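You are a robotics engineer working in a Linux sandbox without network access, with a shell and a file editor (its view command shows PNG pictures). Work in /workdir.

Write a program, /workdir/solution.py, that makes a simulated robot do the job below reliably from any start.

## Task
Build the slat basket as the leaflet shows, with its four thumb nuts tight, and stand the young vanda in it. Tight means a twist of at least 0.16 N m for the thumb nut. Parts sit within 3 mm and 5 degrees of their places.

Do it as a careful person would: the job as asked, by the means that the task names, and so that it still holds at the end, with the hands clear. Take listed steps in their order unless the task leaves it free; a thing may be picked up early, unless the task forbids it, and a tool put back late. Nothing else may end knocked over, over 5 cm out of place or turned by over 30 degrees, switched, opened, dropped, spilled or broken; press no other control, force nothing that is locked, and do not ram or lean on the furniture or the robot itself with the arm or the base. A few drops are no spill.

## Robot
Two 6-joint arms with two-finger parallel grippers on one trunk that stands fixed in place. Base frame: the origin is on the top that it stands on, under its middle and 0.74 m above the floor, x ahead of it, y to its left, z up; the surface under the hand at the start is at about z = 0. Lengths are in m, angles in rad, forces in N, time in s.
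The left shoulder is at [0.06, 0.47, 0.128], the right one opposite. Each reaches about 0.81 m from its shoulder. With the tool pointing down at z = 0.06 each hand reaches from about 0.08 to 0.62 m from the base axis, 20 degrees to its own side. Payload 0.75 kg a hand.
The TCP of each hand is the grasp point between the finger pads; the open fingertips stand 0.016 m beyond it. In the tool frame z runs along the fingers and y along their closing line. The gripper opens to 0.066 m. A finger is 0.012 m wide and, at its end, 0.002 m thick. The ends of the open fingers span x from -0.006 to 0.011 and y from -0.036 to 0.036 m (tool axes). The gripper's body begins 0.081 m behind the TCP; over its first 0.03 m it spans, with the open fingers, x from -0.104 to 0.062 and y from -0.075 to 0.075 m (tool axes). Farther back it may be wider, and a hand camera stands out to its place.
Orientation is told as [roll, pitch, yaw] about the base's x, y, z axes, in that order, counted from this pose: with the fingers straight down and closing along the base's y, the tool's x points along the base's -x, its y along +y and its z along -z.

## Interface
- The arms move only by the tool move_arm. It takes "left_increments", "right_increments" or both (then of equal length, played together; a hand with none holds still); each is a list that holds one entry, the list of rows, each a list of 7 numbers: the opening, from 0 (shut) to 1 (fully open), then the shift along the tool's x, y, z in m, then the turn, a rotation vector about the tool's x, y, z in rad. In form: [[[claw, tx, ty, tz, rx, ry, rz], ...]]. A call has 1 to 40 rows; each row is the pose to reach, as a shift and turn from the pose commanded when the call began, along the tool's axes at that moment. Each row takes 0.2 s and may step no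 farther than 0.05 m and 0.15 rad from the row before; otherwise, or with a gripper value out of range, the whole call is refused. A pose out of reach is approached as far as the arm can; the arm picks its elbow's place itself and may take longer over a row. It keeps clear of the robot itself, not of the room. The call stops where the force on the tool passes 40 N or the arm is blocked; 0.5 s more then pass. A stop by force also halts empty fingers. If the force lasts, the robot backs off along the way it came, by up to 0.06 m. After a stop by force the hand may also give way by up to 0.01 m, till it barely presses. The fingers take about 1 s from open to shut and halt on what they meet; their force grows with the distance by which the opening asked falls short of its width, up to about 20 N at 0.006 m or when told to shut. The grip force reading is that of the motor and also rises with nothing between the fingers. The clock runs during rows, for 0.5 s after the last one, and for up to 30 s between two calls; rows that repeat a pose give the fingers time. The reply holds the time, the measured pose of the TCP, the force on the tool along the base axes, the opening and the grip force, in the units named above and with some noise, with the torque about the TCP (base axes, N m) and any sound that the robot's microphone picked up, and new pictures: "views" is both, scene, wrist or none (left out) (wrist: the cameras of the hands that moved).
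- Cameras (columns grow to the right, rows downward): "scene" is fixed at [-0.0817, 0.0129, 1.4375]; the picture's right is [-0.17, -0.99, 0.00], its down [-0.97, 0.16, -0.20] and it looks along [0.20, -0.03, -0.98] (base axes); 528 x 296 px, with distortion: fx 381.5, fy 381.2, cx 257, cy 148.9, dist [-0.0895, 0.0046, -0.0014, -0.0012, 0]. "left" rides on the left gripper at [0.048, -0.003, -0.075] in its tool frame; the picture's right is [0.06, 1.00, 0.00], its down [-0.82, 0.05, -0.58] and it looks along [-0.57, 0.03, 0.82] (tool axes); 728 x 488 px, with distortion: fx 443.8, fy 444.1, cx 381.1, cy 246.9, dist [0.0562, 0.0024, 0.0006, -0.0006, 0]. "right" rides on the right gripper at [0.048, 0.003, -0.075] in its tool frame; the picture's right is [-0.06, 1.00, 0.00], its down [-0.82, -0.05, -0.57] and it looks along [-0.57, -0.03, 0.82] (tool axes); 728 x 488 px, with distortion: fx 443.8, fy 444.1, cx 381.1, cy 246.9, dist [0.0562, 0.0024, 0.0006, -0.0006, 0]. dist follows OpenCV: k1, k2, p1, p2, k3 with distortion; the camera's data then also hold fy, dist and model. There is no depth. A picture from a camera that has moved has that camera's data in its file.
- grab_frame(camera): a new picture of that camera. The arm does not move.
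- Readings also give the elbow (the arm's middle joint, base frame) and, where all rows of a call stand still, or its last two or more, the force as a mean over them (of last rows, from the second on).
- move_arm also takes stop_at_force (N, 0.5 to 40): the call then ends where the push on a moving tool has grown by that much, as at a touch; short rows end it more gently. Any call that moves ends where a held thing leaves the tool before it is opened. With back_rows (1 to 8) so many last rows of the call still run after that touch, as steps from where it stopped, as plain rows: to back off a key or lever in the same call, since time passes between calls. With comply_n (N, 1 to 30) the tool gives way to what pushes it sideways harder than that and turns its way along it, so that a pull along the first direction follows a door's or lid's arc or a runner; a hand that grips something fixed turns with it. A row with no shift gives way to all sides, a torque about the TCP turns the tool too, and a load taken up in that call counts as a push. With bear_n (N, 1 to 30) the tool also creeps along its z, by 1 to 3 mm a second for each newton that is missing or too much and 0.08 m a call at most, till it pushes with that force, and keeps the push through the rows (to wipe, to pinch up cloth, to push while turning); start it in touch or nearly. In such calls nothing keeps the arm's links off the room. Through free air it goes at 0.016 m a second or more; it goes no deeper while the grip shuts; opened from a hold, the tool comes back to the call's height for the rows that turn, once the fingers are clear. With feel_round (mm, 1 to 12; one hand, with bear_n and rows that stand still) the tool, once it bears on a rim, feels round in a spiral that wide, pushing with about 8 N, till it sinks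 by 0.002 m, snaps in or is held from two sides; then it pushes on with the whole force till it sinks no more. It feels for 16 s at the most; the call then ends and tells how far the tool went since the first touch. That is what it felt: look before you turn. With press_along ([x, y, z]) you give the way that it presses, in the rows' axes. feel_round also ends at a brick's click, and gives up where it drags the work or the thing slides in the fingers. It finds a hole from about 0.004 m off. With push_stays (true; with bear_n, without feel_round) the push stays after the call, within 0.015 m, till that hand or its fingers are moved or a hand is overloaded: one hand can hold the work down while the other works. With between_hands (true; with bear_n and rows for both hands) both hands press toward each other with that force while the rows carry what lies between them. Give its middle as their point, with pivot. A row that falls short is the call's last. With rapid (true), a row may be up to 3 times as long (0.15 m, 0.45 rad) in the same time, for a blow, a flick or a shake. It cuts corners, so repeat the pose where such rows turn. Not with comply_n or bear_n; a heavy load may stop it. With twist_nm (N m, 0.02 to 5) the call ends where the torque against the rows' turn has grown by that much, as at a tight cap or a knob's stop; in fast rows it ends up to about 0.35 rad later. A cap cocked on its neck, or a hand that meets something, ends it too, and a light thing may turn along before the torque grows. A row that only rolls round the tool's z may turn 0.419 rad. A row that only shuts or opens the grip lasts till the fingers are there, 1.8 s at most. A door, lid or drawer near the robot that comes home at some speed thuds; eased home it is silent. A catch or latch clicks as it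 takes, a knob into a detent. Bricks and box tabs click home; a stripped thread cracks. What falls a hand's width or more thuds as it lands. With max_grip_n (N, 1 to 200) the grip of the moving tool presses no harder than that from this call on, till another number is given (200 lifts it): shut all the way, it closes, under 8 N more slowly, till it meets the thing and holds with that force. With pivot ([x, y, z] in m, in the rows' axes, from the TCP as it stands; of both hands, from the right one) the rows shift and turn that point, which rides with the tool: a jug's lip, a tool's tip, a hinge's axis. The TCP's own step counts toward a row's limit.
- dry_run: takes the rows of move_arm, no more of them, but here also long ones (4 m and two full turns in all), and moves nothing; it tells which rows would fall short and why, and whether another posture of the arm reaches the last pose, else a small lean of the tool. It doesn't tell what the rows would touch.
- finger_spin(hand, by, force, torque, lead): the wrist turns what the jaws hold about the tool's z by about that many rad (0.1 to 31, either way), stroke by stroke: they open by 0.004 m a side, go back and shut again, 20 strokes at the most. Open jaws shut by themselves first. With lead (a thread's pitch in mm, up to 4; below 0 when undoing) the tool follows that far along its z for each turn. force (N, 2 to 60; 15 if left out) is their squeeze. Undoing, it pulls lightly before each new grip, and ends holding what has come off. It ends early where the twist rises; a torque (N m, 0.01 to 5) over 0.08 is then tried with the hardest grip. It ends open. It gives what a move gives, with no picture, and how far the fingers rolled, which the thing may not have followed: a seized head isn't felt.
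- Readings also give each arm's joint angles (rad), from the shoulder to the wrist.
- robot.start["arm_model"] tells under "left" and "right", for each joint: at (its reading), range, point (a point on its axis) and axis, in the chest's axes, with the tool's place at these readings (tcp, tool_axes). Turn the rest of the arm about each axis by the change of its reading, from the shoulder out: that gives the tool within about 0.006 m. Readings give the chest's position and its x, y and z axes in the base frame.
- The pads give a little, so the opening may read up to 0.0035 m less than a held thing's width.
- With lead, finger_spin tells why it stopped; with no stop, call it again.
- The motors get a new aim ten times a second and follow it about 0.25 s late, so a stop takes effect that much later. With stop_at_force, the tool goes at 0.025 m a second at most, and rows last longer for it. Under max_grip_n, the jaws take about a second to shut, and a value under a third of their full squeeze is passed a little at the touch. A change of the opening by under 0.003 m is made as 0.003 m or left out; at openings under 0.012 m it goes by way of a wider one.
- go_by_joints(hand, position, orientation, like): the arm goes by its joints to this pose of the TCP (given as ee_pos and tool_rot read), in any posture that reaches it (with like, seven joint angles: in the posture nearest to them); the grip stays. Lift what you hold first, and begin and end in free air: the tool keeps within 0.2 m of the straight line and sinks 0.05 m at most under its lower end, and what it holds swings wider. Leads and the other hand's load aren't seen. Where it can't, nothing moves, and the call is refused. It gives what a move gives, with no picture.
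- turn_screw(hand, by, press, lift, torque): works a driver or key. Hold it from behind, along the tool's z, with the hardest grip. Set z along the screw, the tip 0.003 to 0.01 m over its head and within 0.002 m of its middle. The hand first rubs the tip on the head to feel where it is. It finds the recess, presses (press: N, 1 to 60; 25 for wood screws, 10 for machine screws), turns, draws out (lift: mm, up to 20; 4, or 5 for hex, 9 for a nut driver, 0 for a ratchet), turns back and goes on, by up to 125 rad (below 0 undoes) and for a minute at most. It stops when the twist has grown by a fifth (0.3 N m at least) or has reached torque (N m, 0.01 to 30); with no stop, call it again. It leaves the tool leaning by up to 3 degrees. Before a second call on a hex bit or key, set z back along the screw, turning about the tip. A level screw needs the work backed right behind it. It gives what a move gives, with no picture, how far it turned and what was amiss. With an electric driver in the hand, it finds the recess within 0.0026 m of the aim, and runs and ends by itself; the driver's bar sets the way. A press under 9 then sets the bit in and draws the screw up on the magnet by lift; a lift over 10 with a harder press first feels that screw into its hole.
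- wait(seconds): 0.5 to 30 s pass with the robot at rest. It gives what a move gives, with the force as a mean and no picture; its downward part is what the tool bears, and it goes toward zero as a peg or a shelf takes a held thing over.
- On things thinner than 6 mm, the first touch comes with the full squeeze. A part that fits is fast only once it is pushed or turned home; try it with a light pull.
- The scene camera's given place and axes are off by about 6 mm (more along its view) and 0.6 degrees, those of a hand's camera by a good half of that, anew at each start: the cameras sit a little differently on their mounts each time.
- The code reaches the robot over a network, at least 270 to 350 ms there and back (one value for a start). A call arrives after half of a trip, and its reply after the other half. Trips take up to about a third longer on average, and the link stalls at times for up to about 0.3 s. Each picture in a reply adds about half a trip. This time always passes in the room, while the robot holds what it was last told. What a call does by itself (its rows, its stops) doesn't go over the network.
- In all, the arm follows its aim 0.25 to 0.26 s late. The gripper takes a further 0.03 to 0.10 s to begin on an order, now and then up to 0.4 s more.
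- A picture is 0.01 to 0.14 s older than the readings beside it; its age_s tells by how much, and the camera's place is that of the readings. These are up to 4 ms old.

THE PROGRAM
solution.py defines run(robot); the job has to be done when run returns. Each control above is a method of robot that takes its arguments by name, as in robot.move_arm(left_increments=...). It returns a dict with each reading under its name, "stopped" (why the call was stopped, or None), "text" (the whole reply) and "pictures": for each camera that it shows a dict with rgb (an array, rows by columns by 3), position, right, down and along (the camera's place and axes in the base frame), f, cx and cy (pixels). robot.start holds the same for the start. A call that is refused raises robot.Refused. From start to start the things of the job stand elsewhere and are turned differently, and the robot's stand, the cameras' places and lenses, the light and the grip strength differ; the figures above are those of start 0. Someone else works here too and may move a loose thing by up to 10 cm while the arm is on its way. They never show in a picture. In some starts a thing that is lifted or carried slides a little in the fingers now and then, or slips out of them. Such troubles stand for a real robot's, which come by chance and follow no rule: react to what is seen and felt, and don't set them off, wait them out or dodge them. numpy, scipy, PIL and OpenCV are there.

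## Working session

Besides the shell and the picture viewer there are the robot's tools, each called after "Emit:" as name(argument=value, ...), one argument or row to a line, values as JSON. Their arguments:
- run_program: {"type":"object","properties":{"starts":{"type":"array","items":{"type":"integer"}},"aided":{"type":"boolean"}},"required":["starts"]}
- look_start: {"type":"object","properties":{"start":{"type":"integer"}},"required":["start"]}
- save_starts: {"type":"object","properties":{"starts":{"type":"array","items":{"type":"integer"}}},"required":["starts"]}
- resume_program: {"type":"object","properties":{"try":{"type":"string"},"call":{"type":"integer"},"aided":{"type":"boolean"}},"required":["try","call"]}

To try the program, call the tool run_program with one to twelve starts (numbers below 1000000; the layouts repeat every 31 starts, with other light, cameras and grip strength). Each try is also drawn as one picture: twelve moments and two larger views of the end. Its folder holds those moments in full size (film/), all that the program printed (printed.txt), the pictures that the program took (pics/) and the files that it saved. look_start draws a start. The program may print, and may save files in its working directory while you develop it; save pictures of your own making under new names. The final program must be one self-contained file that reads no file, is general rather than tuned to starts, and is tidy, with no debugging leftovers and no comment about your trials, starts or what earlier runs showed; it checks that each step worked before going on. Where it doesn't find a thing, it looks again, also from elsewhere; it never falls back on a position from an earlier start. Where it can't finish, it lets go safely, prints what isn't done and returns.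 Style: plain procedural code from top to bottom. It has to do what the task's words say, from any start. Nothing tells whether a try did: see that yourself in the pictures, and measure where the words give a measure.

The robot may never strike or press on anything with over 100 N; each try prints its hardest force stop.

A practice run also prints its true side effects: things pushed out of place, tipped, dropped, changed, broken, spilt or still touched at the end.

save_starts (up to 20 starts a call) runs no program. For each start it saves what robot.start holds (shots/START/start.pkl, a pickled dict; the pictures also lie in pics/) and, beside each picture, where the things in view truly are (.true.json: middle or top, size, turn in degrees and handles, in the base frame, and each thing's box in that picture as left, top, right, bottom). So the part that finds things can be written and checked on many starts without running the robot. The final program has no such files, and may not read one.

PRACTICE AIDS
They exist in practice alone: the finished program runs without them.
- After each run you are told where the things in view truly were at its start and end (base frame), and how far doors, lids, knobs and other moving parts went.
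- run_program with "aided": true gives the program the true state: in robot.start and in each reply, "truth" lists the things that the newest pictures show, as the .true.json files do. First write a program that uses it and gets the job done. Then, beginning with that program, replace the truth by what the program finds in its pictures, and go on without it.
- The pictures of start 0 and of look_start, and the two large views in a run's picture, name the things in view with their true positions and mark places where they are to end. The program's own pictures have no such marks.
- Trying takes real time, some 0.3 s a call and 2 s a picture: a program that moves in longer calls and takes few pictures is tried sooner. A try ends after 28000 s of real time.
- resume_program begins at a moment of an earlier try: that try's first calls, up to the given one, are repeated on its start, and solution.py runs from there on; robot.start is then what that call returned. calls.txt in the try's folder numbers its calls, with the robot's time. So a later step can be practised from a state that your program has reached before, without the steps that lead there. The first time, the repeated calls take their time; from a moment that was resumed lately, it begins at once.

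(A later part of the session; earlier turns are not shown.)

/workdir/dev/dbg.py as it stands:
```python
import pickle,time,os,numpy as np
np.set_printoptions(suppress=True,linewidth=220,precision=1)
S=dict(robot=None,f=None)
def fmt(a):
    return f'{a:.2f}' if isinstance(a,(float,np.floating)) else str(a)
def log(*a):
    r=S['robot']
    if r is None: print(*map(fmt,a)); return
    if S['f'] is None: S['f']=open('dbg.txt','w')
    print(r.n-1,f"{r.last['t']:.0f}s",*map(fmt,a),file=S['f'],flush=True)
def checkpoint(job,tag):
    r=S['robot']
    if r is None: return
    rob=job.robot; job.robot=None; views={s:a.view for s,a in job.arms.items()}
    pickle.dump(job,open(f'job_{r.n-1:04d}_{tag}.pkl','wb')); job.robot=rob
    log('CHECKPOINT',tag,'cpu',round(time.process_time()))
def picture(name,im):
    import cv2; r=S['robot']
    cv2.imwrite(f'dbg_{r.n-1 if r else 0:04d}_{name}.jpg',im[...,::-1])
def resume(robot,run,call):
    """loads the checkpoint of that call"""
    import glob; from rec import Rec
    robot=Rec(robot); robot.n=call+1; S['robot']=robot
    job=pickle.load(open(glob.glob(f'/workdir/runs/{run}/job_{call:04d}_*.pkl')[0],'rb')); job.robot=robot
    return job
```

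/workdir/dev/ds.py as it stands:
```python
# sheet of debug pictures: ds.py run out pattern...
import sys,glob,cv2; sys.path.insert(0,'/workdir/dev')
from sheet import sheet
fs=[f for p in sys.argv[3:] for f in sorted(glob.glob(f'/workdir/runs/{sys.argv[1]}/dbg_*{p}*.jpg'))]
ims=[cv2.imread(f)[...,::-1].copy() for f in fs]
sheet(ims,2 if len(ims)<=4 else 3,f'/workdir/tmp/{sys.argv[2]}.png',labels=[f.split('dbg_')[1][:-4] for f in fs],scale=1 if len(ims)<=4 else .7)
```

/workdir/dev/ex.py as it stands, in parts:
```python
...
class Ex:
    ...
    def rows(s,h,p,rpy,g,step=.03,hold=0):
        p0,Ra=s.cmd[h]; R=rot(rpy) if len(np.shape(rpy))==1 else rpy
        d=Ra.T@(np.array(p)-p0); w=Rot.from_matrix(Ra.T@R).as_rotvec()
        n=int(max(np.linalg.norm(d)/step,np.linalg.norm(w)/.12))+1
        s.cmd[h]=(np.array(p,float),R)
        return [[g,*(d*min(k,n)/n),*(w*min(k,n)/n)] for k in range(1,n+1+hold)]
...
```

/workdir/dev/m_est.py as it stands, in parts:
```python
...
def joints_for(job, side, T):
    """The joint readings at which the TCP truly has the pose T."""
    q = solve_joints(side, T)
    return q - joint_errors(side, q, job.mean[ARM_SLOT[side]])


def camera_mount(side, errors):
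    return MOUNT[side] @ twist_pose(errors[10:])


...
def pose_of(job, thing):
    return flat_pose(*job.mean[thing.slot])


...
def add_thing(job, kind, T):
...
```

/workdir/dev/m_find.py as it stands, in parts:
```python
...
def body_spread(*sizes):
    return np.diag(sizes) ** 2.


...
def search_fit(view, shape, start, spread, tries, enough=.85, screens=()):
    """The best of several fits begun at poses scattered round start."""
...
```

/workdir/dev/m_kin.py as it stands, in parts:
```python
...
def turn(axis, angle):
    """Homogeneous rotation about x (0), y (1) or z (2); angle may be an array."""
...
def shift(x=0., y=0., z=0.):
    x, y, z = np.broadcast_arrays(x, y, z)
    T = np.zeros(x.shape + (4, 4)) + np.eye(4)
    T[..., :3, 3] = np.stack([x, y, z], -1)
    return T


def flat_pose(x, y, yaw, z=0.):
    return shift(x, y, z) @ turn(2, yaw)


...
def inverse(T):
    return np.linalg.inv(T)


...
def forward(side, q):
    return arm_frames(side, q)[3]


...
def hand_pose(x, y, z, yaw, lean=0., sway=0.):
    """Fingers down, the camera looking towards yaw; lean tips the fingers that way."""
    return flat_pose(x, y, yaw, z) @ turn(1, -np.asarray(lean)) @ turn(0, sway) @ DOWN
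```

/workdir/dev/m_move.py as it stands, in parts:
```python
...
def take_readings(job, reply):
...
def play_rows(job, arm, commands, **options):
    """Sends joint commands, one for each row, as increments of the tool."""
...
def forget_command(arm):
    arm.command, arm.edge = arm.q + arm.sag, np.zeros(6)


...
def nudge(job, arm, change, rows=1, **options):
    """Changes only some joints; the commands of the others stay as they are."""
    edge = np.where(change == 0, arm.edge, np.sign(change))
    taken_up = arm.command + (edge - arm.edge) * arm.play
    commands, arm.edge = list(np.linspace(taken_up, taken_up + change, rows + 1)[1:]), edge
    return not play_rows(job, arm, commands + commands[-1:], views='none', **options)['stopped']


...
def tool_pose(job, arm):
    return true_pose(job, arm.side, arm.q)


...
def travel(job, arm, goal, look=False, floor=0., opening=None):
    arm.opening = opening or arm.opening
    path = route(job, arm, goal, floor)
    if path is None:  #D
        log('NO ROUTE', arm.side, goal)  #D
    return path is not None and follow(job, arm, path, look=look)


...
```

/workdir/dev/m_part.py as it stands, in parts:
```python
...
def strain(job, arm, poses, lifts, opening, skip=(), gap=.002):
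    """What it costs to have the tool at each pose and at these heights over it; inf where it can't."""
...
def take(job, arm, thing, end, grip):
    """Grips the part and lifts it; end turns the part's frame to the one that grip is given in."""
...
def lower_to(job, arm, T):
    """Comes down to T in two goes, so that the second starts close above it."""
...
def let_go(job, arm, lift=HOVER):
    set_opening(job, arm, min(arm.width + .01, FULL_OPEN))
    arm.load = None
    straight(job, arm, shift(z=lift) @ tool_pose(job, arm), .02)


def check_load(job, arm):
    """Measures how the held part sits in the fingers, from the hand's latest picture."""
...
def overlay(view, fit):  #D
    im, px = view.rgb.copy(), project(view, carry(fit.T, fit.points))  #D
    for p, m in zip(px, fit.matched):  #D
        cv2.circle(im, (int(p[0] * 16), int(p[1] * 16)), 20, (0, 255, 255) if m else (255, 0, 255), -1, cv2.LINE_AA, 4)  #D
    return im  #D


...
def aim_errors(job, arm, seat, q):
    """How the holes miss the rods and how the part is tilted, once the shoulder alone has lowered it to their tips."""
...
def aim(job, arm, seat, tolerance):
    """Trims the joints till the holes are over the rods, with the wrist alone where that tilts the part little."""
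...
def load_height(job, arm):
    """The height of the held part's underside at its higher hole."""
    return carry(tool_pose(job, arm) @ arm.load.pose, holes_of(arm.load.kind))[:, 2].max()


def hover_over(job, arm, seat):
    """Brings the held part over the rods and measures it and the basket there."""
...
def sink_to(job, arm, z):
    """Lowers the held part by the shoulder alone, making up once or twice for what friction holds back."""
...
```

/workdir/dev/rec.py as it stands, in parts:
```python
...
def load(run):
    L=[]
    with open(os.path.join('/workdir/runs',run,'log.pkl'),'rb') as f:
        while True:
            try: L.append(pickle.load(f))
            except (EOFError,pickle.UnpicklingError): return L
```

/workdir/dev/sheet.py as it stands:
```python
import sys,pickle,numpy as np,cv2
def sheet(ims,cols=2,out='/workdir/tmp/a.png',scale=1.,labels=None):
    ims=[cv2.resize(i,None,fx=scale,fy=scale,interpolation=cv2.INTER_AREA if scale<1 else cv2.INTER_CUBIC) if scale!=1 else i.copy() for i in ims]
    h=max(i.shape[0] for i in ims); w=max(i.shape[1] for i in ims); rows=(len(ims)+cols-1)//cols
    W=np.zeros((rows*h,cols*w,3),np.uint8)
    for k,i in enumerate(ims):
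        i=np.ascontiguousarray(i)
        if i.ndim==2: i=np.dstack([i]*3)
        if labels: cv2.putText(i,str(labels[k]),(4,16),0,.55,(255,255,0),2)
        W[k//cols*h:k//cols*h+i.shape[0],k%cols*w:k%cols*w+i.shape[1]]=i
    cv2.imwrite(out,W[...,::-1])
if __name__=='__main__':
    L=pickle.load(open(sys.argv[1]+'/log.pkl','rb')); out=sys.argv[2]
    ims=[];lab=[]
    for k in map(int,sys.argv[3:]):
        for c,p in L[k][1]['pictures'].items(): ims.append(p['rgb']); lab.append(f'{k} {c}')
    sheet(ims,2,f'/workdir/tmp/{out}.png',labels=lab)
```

View /workdir/runs/011_start13/film.png

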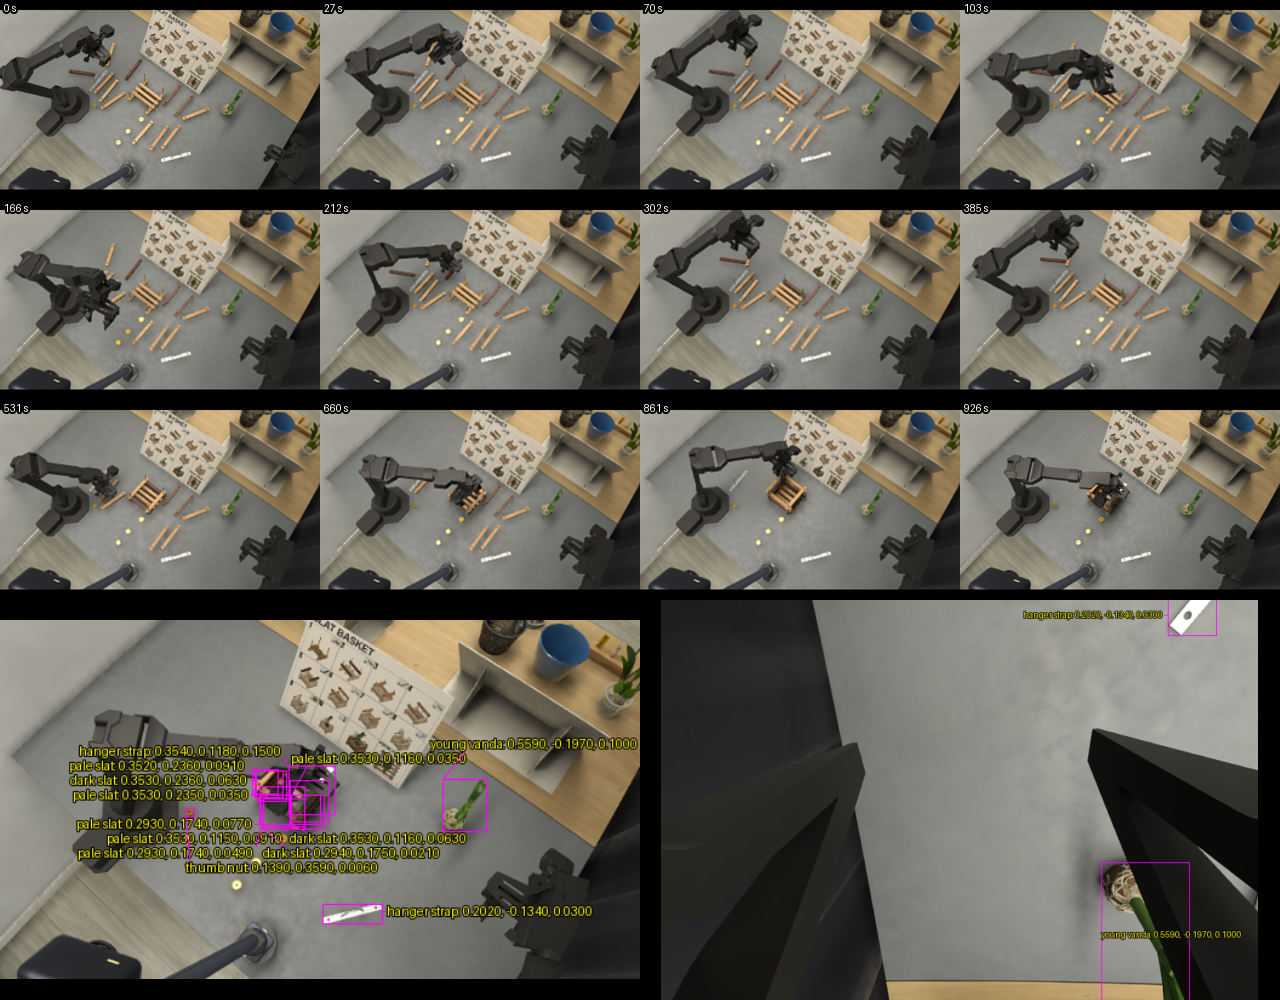

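```bash
cd /workdir; cat > solution.py <<'E'
import sys,traceback; sys.path.insert(0,'/workdir/dev')
import dbg,exp
def run(robot):
    try: exp.run(robot)
    except Exception:
        dbg.log(traceback.format_exc()); print('EXC',traceback.format_exc()[-200:])
E
cat > dev/exp.py <<'E'
from m_job import *
import dbg
def tr(job,reply,word='nut'):
    for t in reply.get('truth',[]):
        if word in t['name']: log('   TRUTH',{k:v for k,v in t.items() if k not in('box',)})
def snap(job,arm,name):
    r=play_rows(job,arm,[arm.command],views='both'); picture(name,arm.view.rgb); tr(job,r)
    log('  pose',tool_pose(job,arm)[:3,3]*1000,np.degrees(tool_pose(job,arm)[:2,2]),'q6',arm.q[5],'F',arm.force,'w',arm.width*1000)
def run(robot):
    job=dbg.resume(robot,'011_start7',326); take_readings(job,job.robot.start)
    arm=job.arms['right']
    nuts=[t for t in job.things if t.kind=='nut']
    log([pose_of(job,t)[:2,3]*1000 for t in nuts])
    grip=hand_pose(0.,0.,.0185,0.)
    ends=turn(2,np.arange(16)*np.pi/8)
    best=None
    for t in nuts:
        c=strain(job,arm,pose_of(job,t)@ends@grip,(0,.02,.045),.036,[t])
        if best is None or c.min()<best[0]: best=(c.min(),t,ends[c.argmin()])
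    log(best[0])
    if not take(job,arm,best[1],best[2],grip): log('take failed')
    snap(job,arm,'lifted')
    seats=shift(PITCH,-PITCH,.1005)@ends
    c=strain(job,arm,pose_of(job,job.base)@seats@grip,(0,.02),.031)
    log(c, joints_for(job,arm.side,pose_of(job,job.base)@seats@grip)[:,5])
    seat=seats[2]
    checkpoint(job,'nutheld')
    hover_over(job,arm,seat); aim(job,arm,seat,.0004); snap(job,arm,'hover')
    checkpoint(job,'hover')
    sink_to(job,arm,ROD_TOP-.003); snap(job,arm,'sunk'); check_load(job,arm)
    log('engage',(load_height(job,arm)-ROD_TOP)*1000,aim_errors(job,arm,seat,arm.q)[0]*1000)
    checkpoint(job,'sunk')
    for k in range(3):
        r=take_readings(job,job.robot.finger_spin(hand=arm.side,by=4.5,force=12,lead=.8)); log(r['text'].split('chest axes')[1][56:],r['right_moment'],r['stopped'])
        arm.opening=arm.width
        r=job.robot.grab_frame(camera='right'); picture('spun',r['pictures']['right']['rgb']); tr(job,r)
        log('  pose',tool_pose(job,arm)[:3,3]*1000,np.degrees(tool_pose(job,arm)[:2,2]),'q6',arm.q[5],'F',arm.force,'w',arm.width*1000)
E
python3 -c "
import sys; sys.path.insert(0,'dev'); import exp"
```

```text
(no output)
```

Emit:
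resume_program(
  try="011_start7",
  call=326,
  aided=true,
)

```text
start 7: the program ran to its end; ended at 893 s after 26 calls; force stops 0; side effects: none; picture: runs/012_start7/film.png
truly, at the start (base frame, m): dark slat middle [0.439, -0.328, 0.007], turned 12.0 degrees; dark slat middle [0.449, -0.248, 0.007], turned -1.0 degrees; pale slat middle [0.51, -0.04, 0.007], turned -95.0 degrees; pale slat middle [0.236, 0.116, 0.007], turned -7.0 degrees; pale slat middle [0.448, -0.199, 0.007], turned 2.0 degrees; pale slat middle [0.287, -0.324, 0.007], turned -62.0 degrees; dark slat middle [0.395, 0.235, 0.007], turned -158.0 degrees; dark slat middle [0.443, 0.073, 0.007], turned -1.0 degrees; pale slat middle [0.166, 0.014, 0.007], turned -5.0 degrees; pale slat middle [0.308, -0.476, 0.007], turned -1.0 degrees; pale slat middle [0.177, -0.14, 0.007], turned 33.0 degrees; pale slat middle [0.221, 0.173, 0.007], turned 4.0 degrees; hanger strap middle [0.231, 0.266, 0.03], turned 35.0 degrees; hanger strap middle [0.107, -0.25, 0.03], turned 7.0 degrees; young vanda middle [0.476, -0.452, 0.1], turned 64.0 degrees; thumb nut middle [0.51, 0.233, 0.006], turned 7.0 degrees
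truly, at the end (base frame, m): dark slat middle [0.404, -0.085, 0.021], turned 90.0 degrees; dark slat middle [0.285, -0.086, 0.021], turned -90.0 degrees; pale slat middle [0.344, -0.026, 0.09], turned 0.0 degrees; pale slat middle [0.285, -0.087, 0.077], turned -89.0 degrees; pale slat middle [0.404, -0.084, 0.077], turned -89.0 degrees; pale slat middle [0.404, -0.085, 0.049], turned 91.0 degrees; dark slat middle [0.345, -0.146, 0.063], turned -180.0 degrees; dark slat middle [0.344, -0.026, 0.063], turned 1.0 degrees; pale slat middle [0.345, -0.145, 0.09], turned -180.0 degrees; pale slat middle [0.346, -0.145, 0.035], turned -179.0 degrees; pale slat middle [0.285, -0.086, 0.049], turned 91.0 degrees; pale slat middle [0.345, -0.026, 0.035], turned 1.0 degrees; hanger strap middle [0.231, 0.266, 0.03], turned 35.0 degrees; hanger strap middle [0.345, -0.146, 0.127], turned -179.0 degrees; young vanda middle [0.476, -0.452, 0.1], turned 64.0 degrees; thumb nut middle [0.51, 0.233, 0.006], turned 7.0 degrees
```

```bash
cd /workdir; cut -c1-260 runs/012_start7/dbg.txt; ls runs/012_start7 | grep dbg_
```

```text
326 785s [array([ 467.6, -107.8]), array([149.5, -40.5]), array([97. , 68.7]), array([512.2, 239.2])]
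326 785s 0.00
327 793s take right nut 15 True [ -0.1   0.2 -42.1]
330 798s lowered [-1.3 -0.9 -1.5]
331 800s gripped 20.30
332 802s held 46 0.80 [  1.5  -0.3  -0.1 -16.3 -12.5  11.5] [ 0.7 20.7]
333 804s    TRUTH {'name': 'thumb nut', 'centre': [0.51, 0.233, 0.006], 'size': [0.023, 0.023, 0.012], 'yaw': 7.0, 'tilt': 0, 'foot_top_z': [0.0, 0.012]}
333 804s   pose [146.5 -39.8  61.9] [-0.2 -0.7] q6 1.20 F [ 1.1  2.5 -4.7] w 20.30
333 804s [0.  0.3 inf inf inf inf 0.5 0.3 0.  1.3 inf inf inf inf inf 0.3] [ 0.7  0.3 -0.1 -0.5 -0.9 -1.3 -1.7 -2.1 -2.5 -2.9  3.   2.6  2.2  1.8  1.5  1.1]
333 804s CHECKPOINT nutheld cpu 2
334 809s held 45 0.96 [-1.  -0.   0.7 -4.4 63.8  0. ] [ 0.7 18.5]
334 809s basket fit 181 0.71 [-0.1 -0.3 -0.2  0.5 -2.2  1.2]
334 809s   aim [ 0.2 -3.6] [2.4 2.9]
335 810s     change [  2.  -31.6  52.7   8.  -69.3  -2.1] got [  0.2 -23.   38.1  11.3 -58.   -5.3]
335 810s   aim [0.9 0.5] [1.  0.8]
336 812s     change [  1.4 -16.1  26.9  -2.1 -25.9  -1.2] got [  4.2 -15.1  21.4  -2.9 -23.8  -0.3]
336 812s   aim [-0.2  1.5] [0.3 0.3]
337 813s     change [ 0.  -0.   0.  -5.8  3.9  2.4] got [ 1.7 -8.4 15.1 -9.5 -4.9  3.1]
337 813s   aim [-1.4 -1.2] [-0.1  0.7]
338 814s     change [ 0.   0.   0.   0.  -8.6  6.2] got [ 0.2  0.  -1.  -0.2  0.1  8.2]
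338 814s   aim [-1.3 -1. ] [-0.1  0.7]
339 816s     change [ 0.   0.   0.   0.  -7.6  6.1] got [  1.7   0.3  -1.4  -4.1 -12.1  13.5]
339 816s   aim [0.9 0.9] [-0.7  0.4]
340 817s     change [ 0.  -0.   0.   0.   6.1  7.9] got [-0.  -0.9  2.8 -0.  -1.9  0. ]
340 817s   aim [0.7 0.7] [-0.7  0.3]
341 818s     change [ 0.  -0.   0.   0.   4.8  8.2] got [ 0.9 -2.   2.4 -2.   6.7  8. ]
341 818s   aim [-0.7 -0.7] [-0.5  0.7]
342 819s     change [ 0.   0.   0.   0.  -4.6  9.4] got [ 0.3  0.5 -0.7 -0.3 -4.4 16.4]
342 819s   aim [0.  0.2] [-0.6  0.5]
343 820s    TRUTH {'name': 'thumb nut', 'centre': [0.51, 0.233, 0.006], 'size': [0.023, 0.023, 0.012], 'yaw': 7.0, 'tilt': 0, 'foot_top_z': [0.0, 0.012]}
343 820s   pose [ 416.  -127.5  141.9] [3.4 3.2] q6 -0.07 F [ 6.3  6.5 -0.7] w 20.30
343 820s CHECKPOINT hover cpu 2
344 823s   sink 17.87 got 18.71 lead [ 1.  -4.8 -9.9  4.1 -0.1 -1. ] [-2.8 -3.4  3.9]
346 825s    TRUTH {'name': 'thumb nut', 'centre': [0.51, 0.233, 0.006], 'size': [0.023, 0.023, 0.012], 'yaw': 7.0, 'tilt': 0, 'foot_top_z': [0.0, 0.012]}
346 825s   pose [ 416.  -127.7  122.2] [1.9 1.6] q6 -0.07 F [-2.3 -2.8  5.2] w 20.30
346 825s held 45 0.98 [-0.1  0.   0.  -0.8  2.6  0. ] [ 0.7 18.4]
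346 825s engage -4.91 [-0.1 -0.3]
346 825s CHECKPOINT sunk cpu 2
347 858s ngers rolled: 3.072
strokes: 5
stopped: the arm has no room for the strokes [-0.16, 0.18, 0.02] the arm has no room for the strokes
348 858s    TRUTH {'name': 'thumb nut', 'centre': [0.51, 0.233, 0.006], 'size': [0.023, 0.023, 0.012], 'yaw': 7.0, 'tilt': 0, 'foot_top_z': [0.0, 0.012]}
348 858s   pose [ 417.8 -127.3  116.8] [1.6 1.9] q6 2.71 F [ 0.9 -0.3 -0.6] w 20.70
349 875s ngers rolled: 0.0
strokes: 0
stopped: the grip shut on nothing [-0.01, 0.08, -0.01] the grip shut on nothing
350 875s    TRUTH {'name': 'thumb nut', 'centre': [0.51, 0.233, 0.006], 'size': [0.023, 0.023, 0.012], 'yaw': 7.0, 'tilt': 0, 'foot_top_z': [0.0, 0.012]}
350 875s   pose [ 416.2 -122.5  116.6] [2.1 2.4] q6 2.16 F [-0.1  0.   2. ] w 13.50
351 892s ngers rolled: 0.524
strokes: 1
stopped: the grip shut on nothing [0.05, -0.06, 0.01] the grip shut on nothing
352 892s    TRUTH {'name': 'thumb nut', 'centre': [0.51, 0.233, 0.006], 'size': [0.023, 0.023, 0.012], 'yaw': 7.0, 'tilt': 0, 'foot_top_z': [0.0, 0.012]}
352 892s   pose [ 415.  -121.   114.7] [2.5 2.4] q6 2.46 F [-4.3 -4.6 -0.9] w 0.00
dbg_0332_held.jpg
dbg_0333_lifted.jpg
dbg_0334_basket.jpg
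dbg_0334_held.jpg
dbg_0343_hover.jpg
dbg_0346_held.jpg
dbg_0346_sunk.jpg
dbg_0348_spun.jpg
dbg_0350_spun.jpg
dbg_0352_spun.jpg
```

```bash
cd /workdir; python3 dev/ds.py 012_start7 a 332_held 334_held 346_held 348_spun 350_spun 352_spun
```

```text
(no output)
```

View /workdir/tmp/a.png

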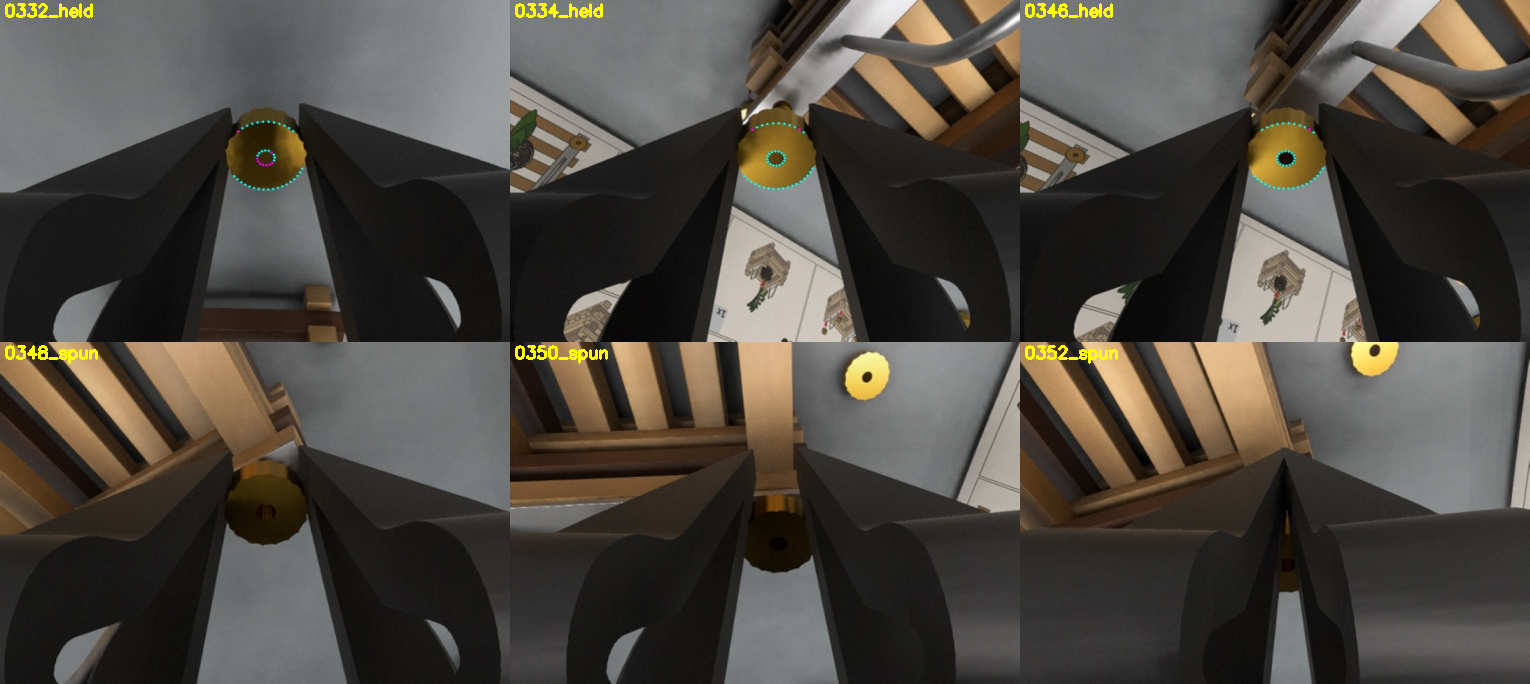

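View /workdir/runs/012_start7/film.png

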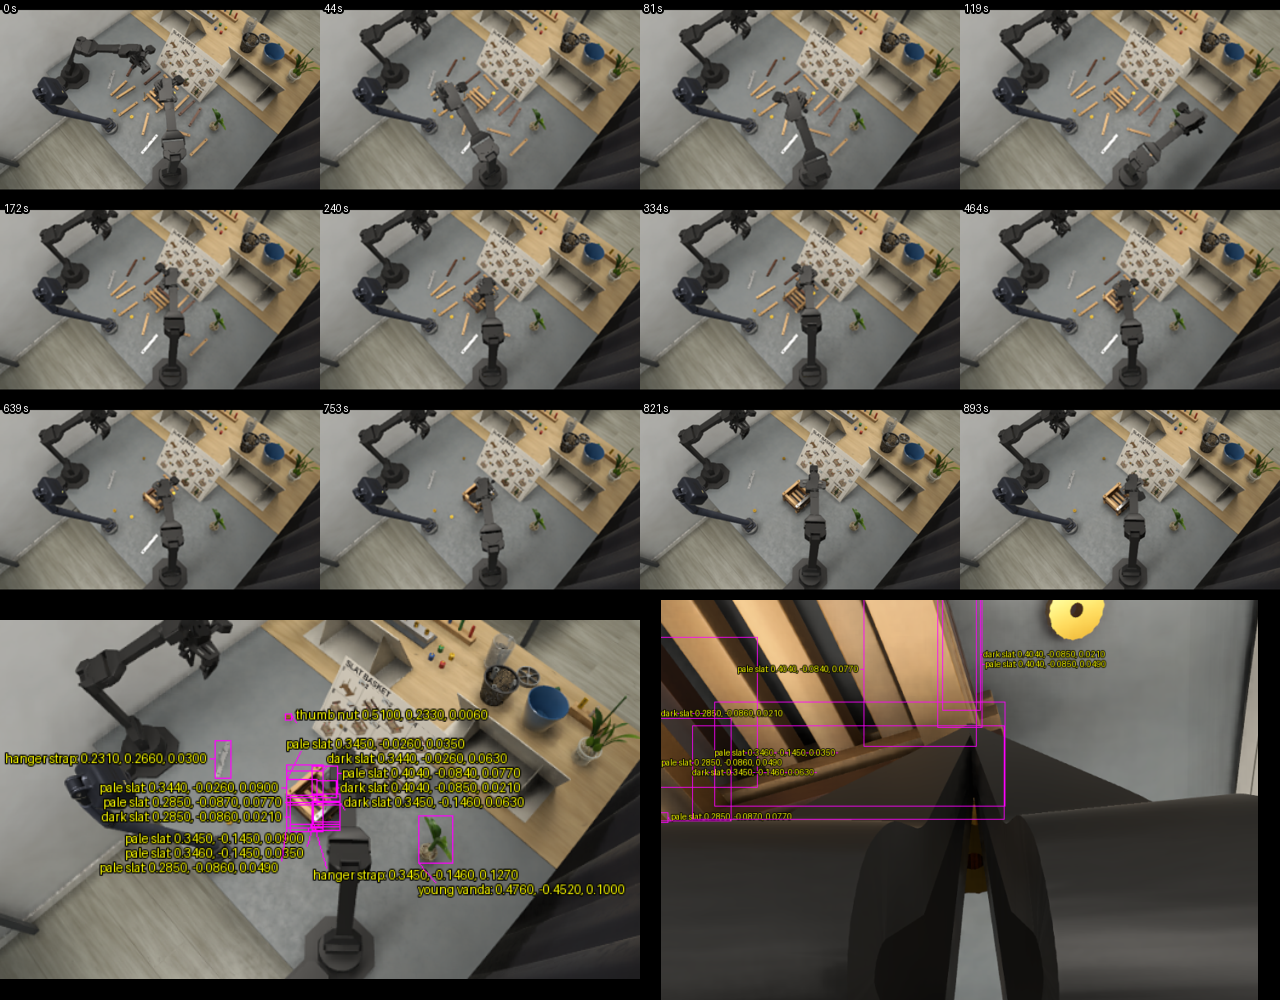

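```bash
cd /workdir; cat > dev/exp.py <<'E'
from m_job import *
import dbg
def tr(job,reply,word='nut'):
    for t in reply.get('truth',[]):
        if word in t['name']: log('   TRUTH',{k:v for k,v in t.items() if k not in('box','name','size')})
def snap(job,arm,name):
    r=play_rows(job,arm,[arm.command],views='both'); picture(name,arm.view.rgb); tr(job,r)
    log('  pose',tool_pose(job,arm)[:3,3]*1000,np.degrees(tool_pose(job,arm)[:2,2]),'q6',arm.q[5],'F',arm.force,'w',arm.width*1000)
def nutfit(job,arm):
    mount=camera_mount(arm.side,job.mean[ARM_SLOT[arm.side]]); P=inverse(hand_pose(0.,0.,.0185,0.))
    fit=search_fit(arm.view,NUT,inverse(mount)@P,body_spread(.003,.003,.004,.005,.005,.01),14,.9)
    if fit: log('  nut in tool',(mount@fit.T)[:3,3]*1000,fit.support,'world',(tool_pose(job,arm)@mount@fit.T)[:3,3]*1000); picture('nut',overlay(arm.view,fit))
def roll(job,arm,plan,**o):
    origin=inverse(forward(arm.side,arm.command)); rows=[]
    for w,a in plan: rows.append([w/FULL_OPEN,0,0,0,0,0,a])
    o[arm.side+'_increments']=[rows]; t0=job.robot.last['t']
    r=take_readings(job,job.robot.move_arm(**o)); arm.command=arm.command+[0,0,0,0,0,plan[-1][1]]; arm.opening=plan[-1][0]
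    log('roll',r['stopped'],'dt',r['t']-t0,'q6',arm.q[5],'lag',(arm.command-arm.q)*1000,'M',np.array(r[arm.side+'_moment'])*100,'w',arm.width*1000,r[arm.side+'_gripper_force'],'z',tool_pose(job,arm)[:3,3]*1000)
    if r['stopped']: forget_command(arm)
    return r
def run(robot):
    job=dbg.resume(robot,'011_start7',326); take_readings(job,job.robot.start)
    arm=job.arms['left']
    t=[t for t in job.things if t.kind=='nut'][3]
    grip=hand_pose(0.,0.,.0185,0.)
    ends=turn(2,np.arange(16)*np.pi/8)
    c=strain(job,arm,pose_of(job,t)@ends@grip,(0,.02,.045),.036,[t])
    take(job,arm,t,ends[c.argmin()],grip); nutfit(job,arm); arm.load.pose=inverse(grip)
    spot=flat_pose(.2,.06,0); c=strain(job,arm,spot@ends@grip,(0,.02,.045),.036)
    T=spot@ends[c.argmin()]@grip
    travel(job,arm,joints_for(job,arm.side,shift(z=.04)@T),True); nutfit(job,arm); lower_to(job,arm,T); let_go(job,arm); t=add_thing(job,'nut',spot)
    arm=job.arms['right']
    c=strain(job,arm,pose_of(job,t)@ends@grip,(0,.02,.045),.036,[t])
    take(job,arm,t,ends[c.argmin()],grip); nutfit(job,arm); arm.load.pose=inverse(grip)
    import m_part; m_part.check_load=lambda job,arm: nutfit(job,arm) or True
    seat=shift(PITCH,-PITCH,.1005)@turn(2,.9)
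    checkpoint(job,'nutheld')
    hover_over(job,arm,seat); aim(job,arm,seat,.0005); snap(job,arm,'hover')
    sink_to(job,arm,ROD_TOP-.003); snap(job,arm,'sunk'); nutfit(job,arm)
    log('engage',(load_height(job,arm)-ROD_TOP)*1000,aim_errors(job,arm,seat,arm.q)[0]*1000)
    checkpoint(job,'sunk')
    S,O=.017,.028
    for k in range(8):
        r=roll(job,arm,[(S,a) for a in np.linspace(0,1.8,6)[1:]],twist_nm=.08,views='both'); tr(job,r); nutfit(job,arm)
        r=roll(job,arm,[(O,0)]+[(O,-a) for a in np.linspace(0,1.8,6)[1:]]+[(O,-1.8),(S,-1.8)],views='both'); tr(job,r); nutfit(job,arm)
    checkpoint(job,'spun')
E
python3 -c "
import sys; sys.path.insert(0,'dev'); import exp"
```

```text
(no output)
```

Emit:
resume_program(
  try="011_start7",
  call=326,
  aided=true,
)

```text
start 7: the program ran to its end; ended at 909 s after 44 calls; force stops 0; side effects: sb nut is still touched; picture: runs/013_start7/film.png
truly, at the start (base frame, m): dark slat middle [0.439, -0.328, 0.007], turned 12.0 degrees; dark slat middle [0.449, -0.248, 0.007], turned -1.0 degrees; pale slat middle [0.51, -0.04, 0.007], turned -95.0 degrees; pale slat middle [0.236, 0.116, 0.007], turned -7.0 degrees; pale slat middle [0.448, -0.199, 0.007], turned 2.0 degrees; pale slat middle [0.287, -0.324, 0.007], turned -62.0 degrees; dark slat middle [0.395, 0.235, 0.007], turned -158.0 degrees; dark slat middle [0.443, 0.073, 0.007], turned -1.0 degrees; pale slat middle [0.166, 0.014, 0.007], turned -5.0 degrees; pale slat middle [0.308, -0.476, 0.007], turned -1.0 degrees; pale slat middle [0.177, -0.14, 0.007], turned 33.0 degrees; pale slat middle [0.221, 0.173, 0.007], turned 4.0 degrees; hanger strap middle [0.231, 0.266, 0.03], turned 35.0 degrees; hanger strap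 middle [0.107, -0.25, 0.03], turned 7.0 degrees; young vanda middle [0.476, -0.452, 0.1], turned 64.0 degrees; thumb nut middle [0.51, 0.233, 0.006], turned 7.0 degrees
truly, at the end (base frame, m): dark slat middle [0.415, -0.07, 0.021], turned 90.0 degrees; dark slat middle [0.296, -0.07, 0.021], turned -90.0 degrees; pale slat middle [0.356, -0.01, 0.09], turned 0.0 degrees; pale slat middle [0.296, -0.07, 0.077], turned -90.0 degrees; pale slat middle [0.415, -0.069, 0.077], turned -90.0 degrees; pale slat middle [0.415, -0.07, 0.049], turned 90.0 degrees; dark slat middle [0.355, -0.13, 0.063], turned 180.0 degrees; dark slat middle [0.356, -0.01, 0.063], turned 0.0 degrees; pale slat middle [0.355, -0.129, 0.09], turned 180.0 degrees; pale slat middle [0.356, -0.129, 0.035], turned 180.0 degrees; pale slat middle [0.296, -0.07, 0.049], turned 90.0 degrees; pale slat middle [0.356, -0.01, 0.035], turned 0.0 degrees; hanger strap middle [0.231, 0.266, 0.03], turned 35.0 degrees; hanger strap middle [0.355, -0.13, 0.127], turned 180.0 degrees; young vanda middle [0.476, -0.452, 0.1], turned 64.0 degrees; thumb nut middle [0.415, -0.13, 0.11], turned -34.0 degrees
```

```bash
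cd /workdir; grep -v -e change -e '  aim' runs/013_start7/dbg.txt | cut -c1-220
```

```text
328 797s take left nut 19 True [-0.1 -0.1 40. ]
331 803s lowered [-0.6 -0.8 -0.8]
332 804s gripped 21.70
333 807s held 47 1.00 [-0.9  0.2  1.7 -0.3 15.6 -0. ] [ 0.6 18.6]
333 807s   nut in tool [ 0.3  0.2 15.7] 1.00 world [511.3 238.1  40.9]
334 811s   nut in tool [-0.1  0.3 16.3] 0.89 world [200.2  57.3  40.9]
337 816s lowered [-1.9  1.6 -0.2]
341 829s take right nut 24 True [ -1.7   1.1 -65.7]
344 834s lowered [ 0.7 -0.2  0.9]
345 836s gripped 21.30
346 838s held 46 0.85 [ -0.6   0.    0.7 -11.4  18.1 -10.9] [ 0.6 20.8]
346 838s   nut in tool [ 0.9  0.1 17.8] 0.85 world [198.4  57.6  37.5]
346 838s CHECKPOINT nutheld cpu 1
347 843s   nut in tool [ 0.6  0.  18. ] 0.96 world [ 416.8 -126.8  127.3]
347 843s basket fit 199 0.76 [-0.1 -0.  -0.1 -4.9 -2.4  2. ]
351 849s    TRUTH {'centre': [0.414, -0.131, 0.132], 'yaw': 63.0, 'tilt': 2, 'foot_top_z': [0.125, 0.138]}
351 849s   pose [ 418.3 -126.   143.8] [1.4 1.5] q6 -0.23 F [-2.3 -3.3  0.7] w 21.30
352 851s   sink 17.32 got 15.89 lead [ -2.1  -3.2 -13.3  -0.6   2.8   0.1] [-2.3 -1.8  1.9]
354 853s    TRUTH {'centre': [0.414, -0.13, 0.116], 'yaw': 63.0, 'tilt': 0, 'foot_top_z': [0.11, 0.122]}
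354 853s   pose [ 418.7 -124.5  127.6] [0.1 0.6] q6 -0.23 F [-1.9 -2.1  1.1] w 21.30
354 853s   nut in tool [ 0.5  0.  18.1] 1.00 world [ 418.4 -124.8  109.5]
354 853s engage -1.89 [0.4 1.5]
354 853s CHECKPOINT sunk cpu 2
355 856s roll None dt 2.40 q6 1.56 lag [ -0.1  -9.2 -12.3   1.5   0.3   4.5] M [11. -6.  0.] w 21.30 33.20 z [ 419.4 -125.6  125.4]
355 856s    TRUTH {'centre': [0.414, -0.13, 0.114], 'yaw': -39.0, 'tilt': 0, 'foot_top_z': [0.107, 0.12]}
355 856s   nut in tool [ 0.5  0.1 18.2] 0.83 world [ 419.1 -125.1  107.2]
356 860s roll None dt 4.00 q6 -0.23 lag [  0.8  -9.5 -12.9  -1.7   4.3  -2. ] M [ 17. -23.   1.] w 21.90 32.10 z [ 419.8 -125.   125.1]
356 860s    TRUTH {'centre': [0.414, -0.13, 0.112], 'yaw': -39.0, 'tilt': 0, 'foot_top_z': [0.106, 0.118]}
356 860s   nut in tool [ 0.8 -0.  19.8] 1.00 world [ 419.3 -125.5  105.3]
357 862s roll None dt 2.70 q6 1.56 lag [  1.6 -11.9 -10.1   0.6   2.9   9.3] M [10. -2.  4.] w 21.90 32.00 z [ 420.7 -125.4  124.8]
357 862s    TRUTH {'centre': [0.415, -0.129, 0.111], 'yaw': -141.0, 'tilt': 0, 'foot_top_z': [0.105, 0.117]}
357 862s   nut in tool [ 0.8 -0.  19.7] 0.88 world [ 420.1 -124.7  105. ]
358 867s roll None dt 4.20 q6 -0.23 lag [  1.4 -12.9  -9.   -2.3   1.6  -3.3] M [ 16. -18.   1.] w 21.30 31.40 z [ 420.2 -124.9  124.6]
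358 867s    TRUTH {'centre': [0.416, -0.129, 0.111], 'yaw': -142.0, 'tilt': 0, 'foot_top_z': [0.105, 0.117]}
358 867s   nut in tool [-0.5 -0.  19.8] 0.91 world [ 420.4 -124.4  104.8]
359 869s roll None dt 2.70 q6 1.56 lag [ -0.7 -13.1  -8.7  -0.4   0.7   8.1] M [-7.  8. -2.] w 20.50 19.60 z [ 419.6 -124.5  124.6]
359 869s    TRUTH {'centre': [0.416, -0.13, 0.111], 'yaw': 110.0, 'tilt': 0, 'foot_top_z': [0.105, 0.117]}
359 869s   nut in tool [-1.1  0.1 19.4] 0.82 world [ 420.3 -125.3  105.1]
360 874s roll None dt 4.50 q6 -0.23 lag [ -0.3 -12.8 -10.1   1.2   1.4  -1.3] M [ 15. -17.   3.] w 20.50 19.80 z [ 419.8 -125.   124.2]
360 874s    TRUTH {'centre': [0.416, -0.129, 0.111], 'yaw': 114.0, 'tilt': 0, 'foot_top_z': [0.105, 0.117]}
360 874s   nut in tool [-0.9 -0.1 19.3] 1.00 world [ 420.5 -124.3  104.9]
361 877s roll None dt 2.80 q6 1.56 lag [ -0.7 -13.1 -10.4  -0.4   3.4   9.1] M [ 19. -14.   6.] w 20.50 19.70 z [ 419.7 -124.4  124.1]
361 877s    TRUTH {'centre': [0.415, -0.13, 0.111], 'yaw': 12.0, 'tilt': 0, 'foot_top_z': [0.105, 0.117]}
361 877s   nut in tool [-0.7  0.  19.1] 0.91 world [ 420.1 -124.9  105. ]
362 881s roll None dt 4.00 q6 -0.23 lag [ -0.1 -12.7 -10.8  -0.8   1.4  -0.9] M [-21.  19.   2.] w 21.70 31.80 z [ 419.5 -124.9  124.1]
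362 881s    TRUTH {'centre': [0.415, -0.13, 0.111], 'yaw': 11.0, 'tilt': 0, 'foot_top_z': [0.105, 0.117]}
362 881s   nut in tool [ 0.2 -0.  19.5] 0.98 world [ 419.4 -125.   104.6]
363 883s roll None dt 2.70 q6 1.56 lag [  0.8 -13.4  -9.8  -0.4   2.2   8.5] M [-20.  15.   2.] w 21.70 32.40 z [ 420.1 -125.   124.1]
363 883s    TRUTH {'centre': [0.415, -0.129, 0.111], 'yaw': -91.0, 'tilt': 0, 'foot_top_z': [0.105, 0.117]}
363 883s   nut in tool [ 0.2 -0.  19.5] 0.90 world [ 419.9 -124.8  104.6]
364 887s roll None dt 3.90 q6 -0.23 lag [  0.9 -13.4  -9.5  -1.7   0.7   1.1] M [-17.  14.  -1.] w 21.70 32.20 z [ 419.9 -125.   124.2]
364 887s    TRUTH {'centre': [0.415, -0.129, 0.111], 'yaw': -91.0, 'tilt': 0, 'foot_top_z': [0.105, 0.117]}
364 887s   nut in tool [-0.9 -0.1 19.8] 1.00 world [ 420.4 -124.2  104.4]
365 890s roll None dt 2.70 q6 1.56 lag [ -0.7 -14.5  -7.7  -0.4  -1.8   7.1] M [-2.  2.  4.] w 21.70 31.80 z [ 419.4 -124.7  124.1]
365 890s    TRUTH {'centre': [0.415, -0.13, 0.11], 'yaw': 166.0, 'tilt': 0, 'foot_top_z': [0.104, 0.116]}
365 890s   nut in tool [-1.  0. 20.] 0.83 world [ 419.9 -125.4  104.2]
366 894s roll None dt 4.20 q6 -0.24 lag [  0.7 -14.3  -7.7  -0.5   0.1   4.8] M [ 17. -22.  -1.] w 20.50 19.60 z [ 420.1 -124.9  124.2]
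366 894s    TRUTH {'centre': [0.415, -0.13, 0.11], 'yaw': 166.0, 'tilt': 0, 'foot_top_z': [0.104, 0.116]}
366 894s   nut in tool [ 0.3  0.1 19.9] 0.93 world [ 419.8 -125.   104.4]
367 897s roll None dt 2.70 q6 1.56 lag [  0.4 -14.6  -8.6   1.6   1.1   7.9] M [-3.  6.  1.] w 20.50 20.00 z [ 420.3 -125.1  123.8]
367 897s    TRUTH {'centre': [0.415, -0.13, 0.11], 'yaw': 63.0, 'tilt': 0, 'foot_top_z': [0.104, 0.116]}
367 897s   nut in tool [ 0.4  0.2 19.8] 0.82 world [ 420.2 -124.6  104.1]
368 901s roll None dt 4.40 q6 -0.23 lag [  0.7 -14.7  -8.4  -0.9  -3.   -2.1] M [ 2. -6. -2.] w 20.70 20.50 z [ 419.5 -125.4  123.8]
368 901s    TRUTH {'centre': [0.416, -0.129, 0.11], 'yaw': 68.0, 'tilt': 0, 'foot_top_z': [0.104, 0.116]}
368 901s   nut in tool [-1.2 -0.2 19.6] 0.98 world [ 420.3 -124.6  104.2]
369 904s roll None dt 2.60 q6 1.56 lag [ -1.  -14.8  -8.8  -0.3   1.6   8.8] M [5. 6. 4.] w 20.50 19.40 z [ 419.6 -124.3  123.6]
369 904s    TRUTH {'centre': [0.416, -0.13, 0.11], 'yaw': -34.0, 'tilt': 0, 'foot_top_z': [0.104, 0.116]}
369 904s   nut in tool [-1.2 -0.  19.7] 0.87 world [ 420.3 -125.2  104. ]
370 908s roll None dt 4.30 q6 -0.23 lag [ -0.3 -15.3  -7.7   1.1   1.4  -3.3] M [ 22. -22.  -7.] w 21.70 31.30 z [ 420.2 -124.6  123.7]
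370 908s    TRUTH {'centre': [0.415, -0.13, 0.11], 'yaw': -34.0, 'tilt': 0, 'foot_top_z': [0.104, 0.116]}
370 908s   nut in tool [ 0.3 -0.1 20. ] 0.94 world [ 420.1 -124.8  103.8]
370 908s CHECKPOINT spun cpu 4
```

```bash
cd /workdir; python3 - <<'E'
s=open('dev/exp.py').read()
s=s[:s.index('def run(robot)')]+'''def run(robot):
    job=dbg.resume(robot,'013_start7',370); take_readings(job,job.robot.start)
    arm=job.arms['right']
    S,O=.015,.028
    for k in range(20):
        r=roll(job,arm,[(S,a) for a in np.linspace(0,1.8,6)[1:]],twist_nm=.08,views='wrist'); tr(job,r); nutfit(job,arm)
        if r['stopped']: break
        if k%3==2: nudge(job,arm,np.array([0,.0007/.49,0,0,0,0]))
        r=roll(job,arm,[(O,0)]+[(O,-a) for a in np.linspace(0,1.8,6)[1:]]+[(S,-1.8)],views='none')
        if k>8: checkpoint(job,'spun')
    log(r['text'][-300:])
    checkpoint(job,'seated')
    r=roll(job,arm,[(S,0)]*3,views='wrist'); tr(job,r)
    for k in range(10):
        r=roll(job,arm,[(0,.04)]*2,views='wrist'); tr(job,r); tr(job,r,'strap')
'''
open('dev/exp.py','w').write(s)
E
```

```text
(no output)
```

Emit:
resume_program(
  try="013_start7",
  call=370,
  aided=true,
)

```text
start 7: the program ran to its end; ended at 1028 s after 47 calls; force stops 0; side effects: sb nut is still touched; picture: runs/014_start7/film.png
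truly, at the start (base frame, m): dark slat middle [0.439, -0.328, 0.007], turned 12.0 degrees; dark slat middle [0.449, -0.248, 0.007], turned -1.0 degrees; pale slat middle [0.51, -0.04, 0.007], turned -95.0 degrees; pale slat middle [0.236, 0.116, 0.007], turned -7.0 degrees; pale slat middle [0.448, -0.199, 0.007], turned 2.0 degrees; pale slat middle [0.287, -0.324, 0.007], turned -62.0 degrees; dark slat middle [0.395, 0.235, 0.007], turned -158.0 degrees; dark slat middle [0.443, 0.073, 0.007], turned -1.0 degrees; pale slat middle [0.166, 0.014, 0.007], turned -5.0 degrees; pale slat middle [0.308, -0.476, 0.007], turned -1.0 degrees; pale slat middle [0.177, -0.14, 0.007], turned 33.0 degrees; pale slat middle [0.221, 0.173, 0.007], turned 4.0 degrees; hanger strap middle [0.231, 0.266, 0.03], turned 35.0 degrees; hanger strap middle [0.107, -0.25, 0.03], turned 7.0 degrees; young vanda middle [0.476, -0.452, 0.1], turned 64.0 degrees; thumb nut middle [0.51, 0.233, 0.006], turned 7.0 degrees
truly, at the end (base frame, m): dark slat middle [0.42, -0.07, 0.021], turned 83.0 degrees; dark slat middle [0.301, -0.057, 0.021], turned -97.0 degrees; pale slat middle [0.368, -0.005, 0.091], turned -6.0 degrees; pale slat middle [0.301, -0.057, 0.077], turned -97.0 degrees; pale slat middle [0.419, -0.07, 0.077], turned -96.0 degrees; pale slat middle [0.419, -0.07, 0.049], turned 84.0 degrees; dark slat middle [0.354, -0.123, 0.063], turned 173.0 degrees; dark slat middle [0.367, -0.004, 0.063], turned -7.0 degrees; pale slat middle [0.354, -0.122, 0.091], turned 173.0 degrees; pale slat middle [0.354, -0.123, 0.035], turned 173.0 degrees; pale slat middle [0.301, -0.057, 0.049], turned 83.0 degrees; pale slat middle [0.368, -0.004, 0.035], turned -7.0 degrees;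 hanger strap middle [0.231, 0.266, 0.03], turned 35.0 degrees; hanger strap middle [0.354, -0.124, 0.128], turned 173.0 degrees; young vanda middle [0.476, -0.452, 0.1], turned 64.0 degrees; thumb nut middle [0.413, -0.13, 0.106], turned 133.0 degrees
```

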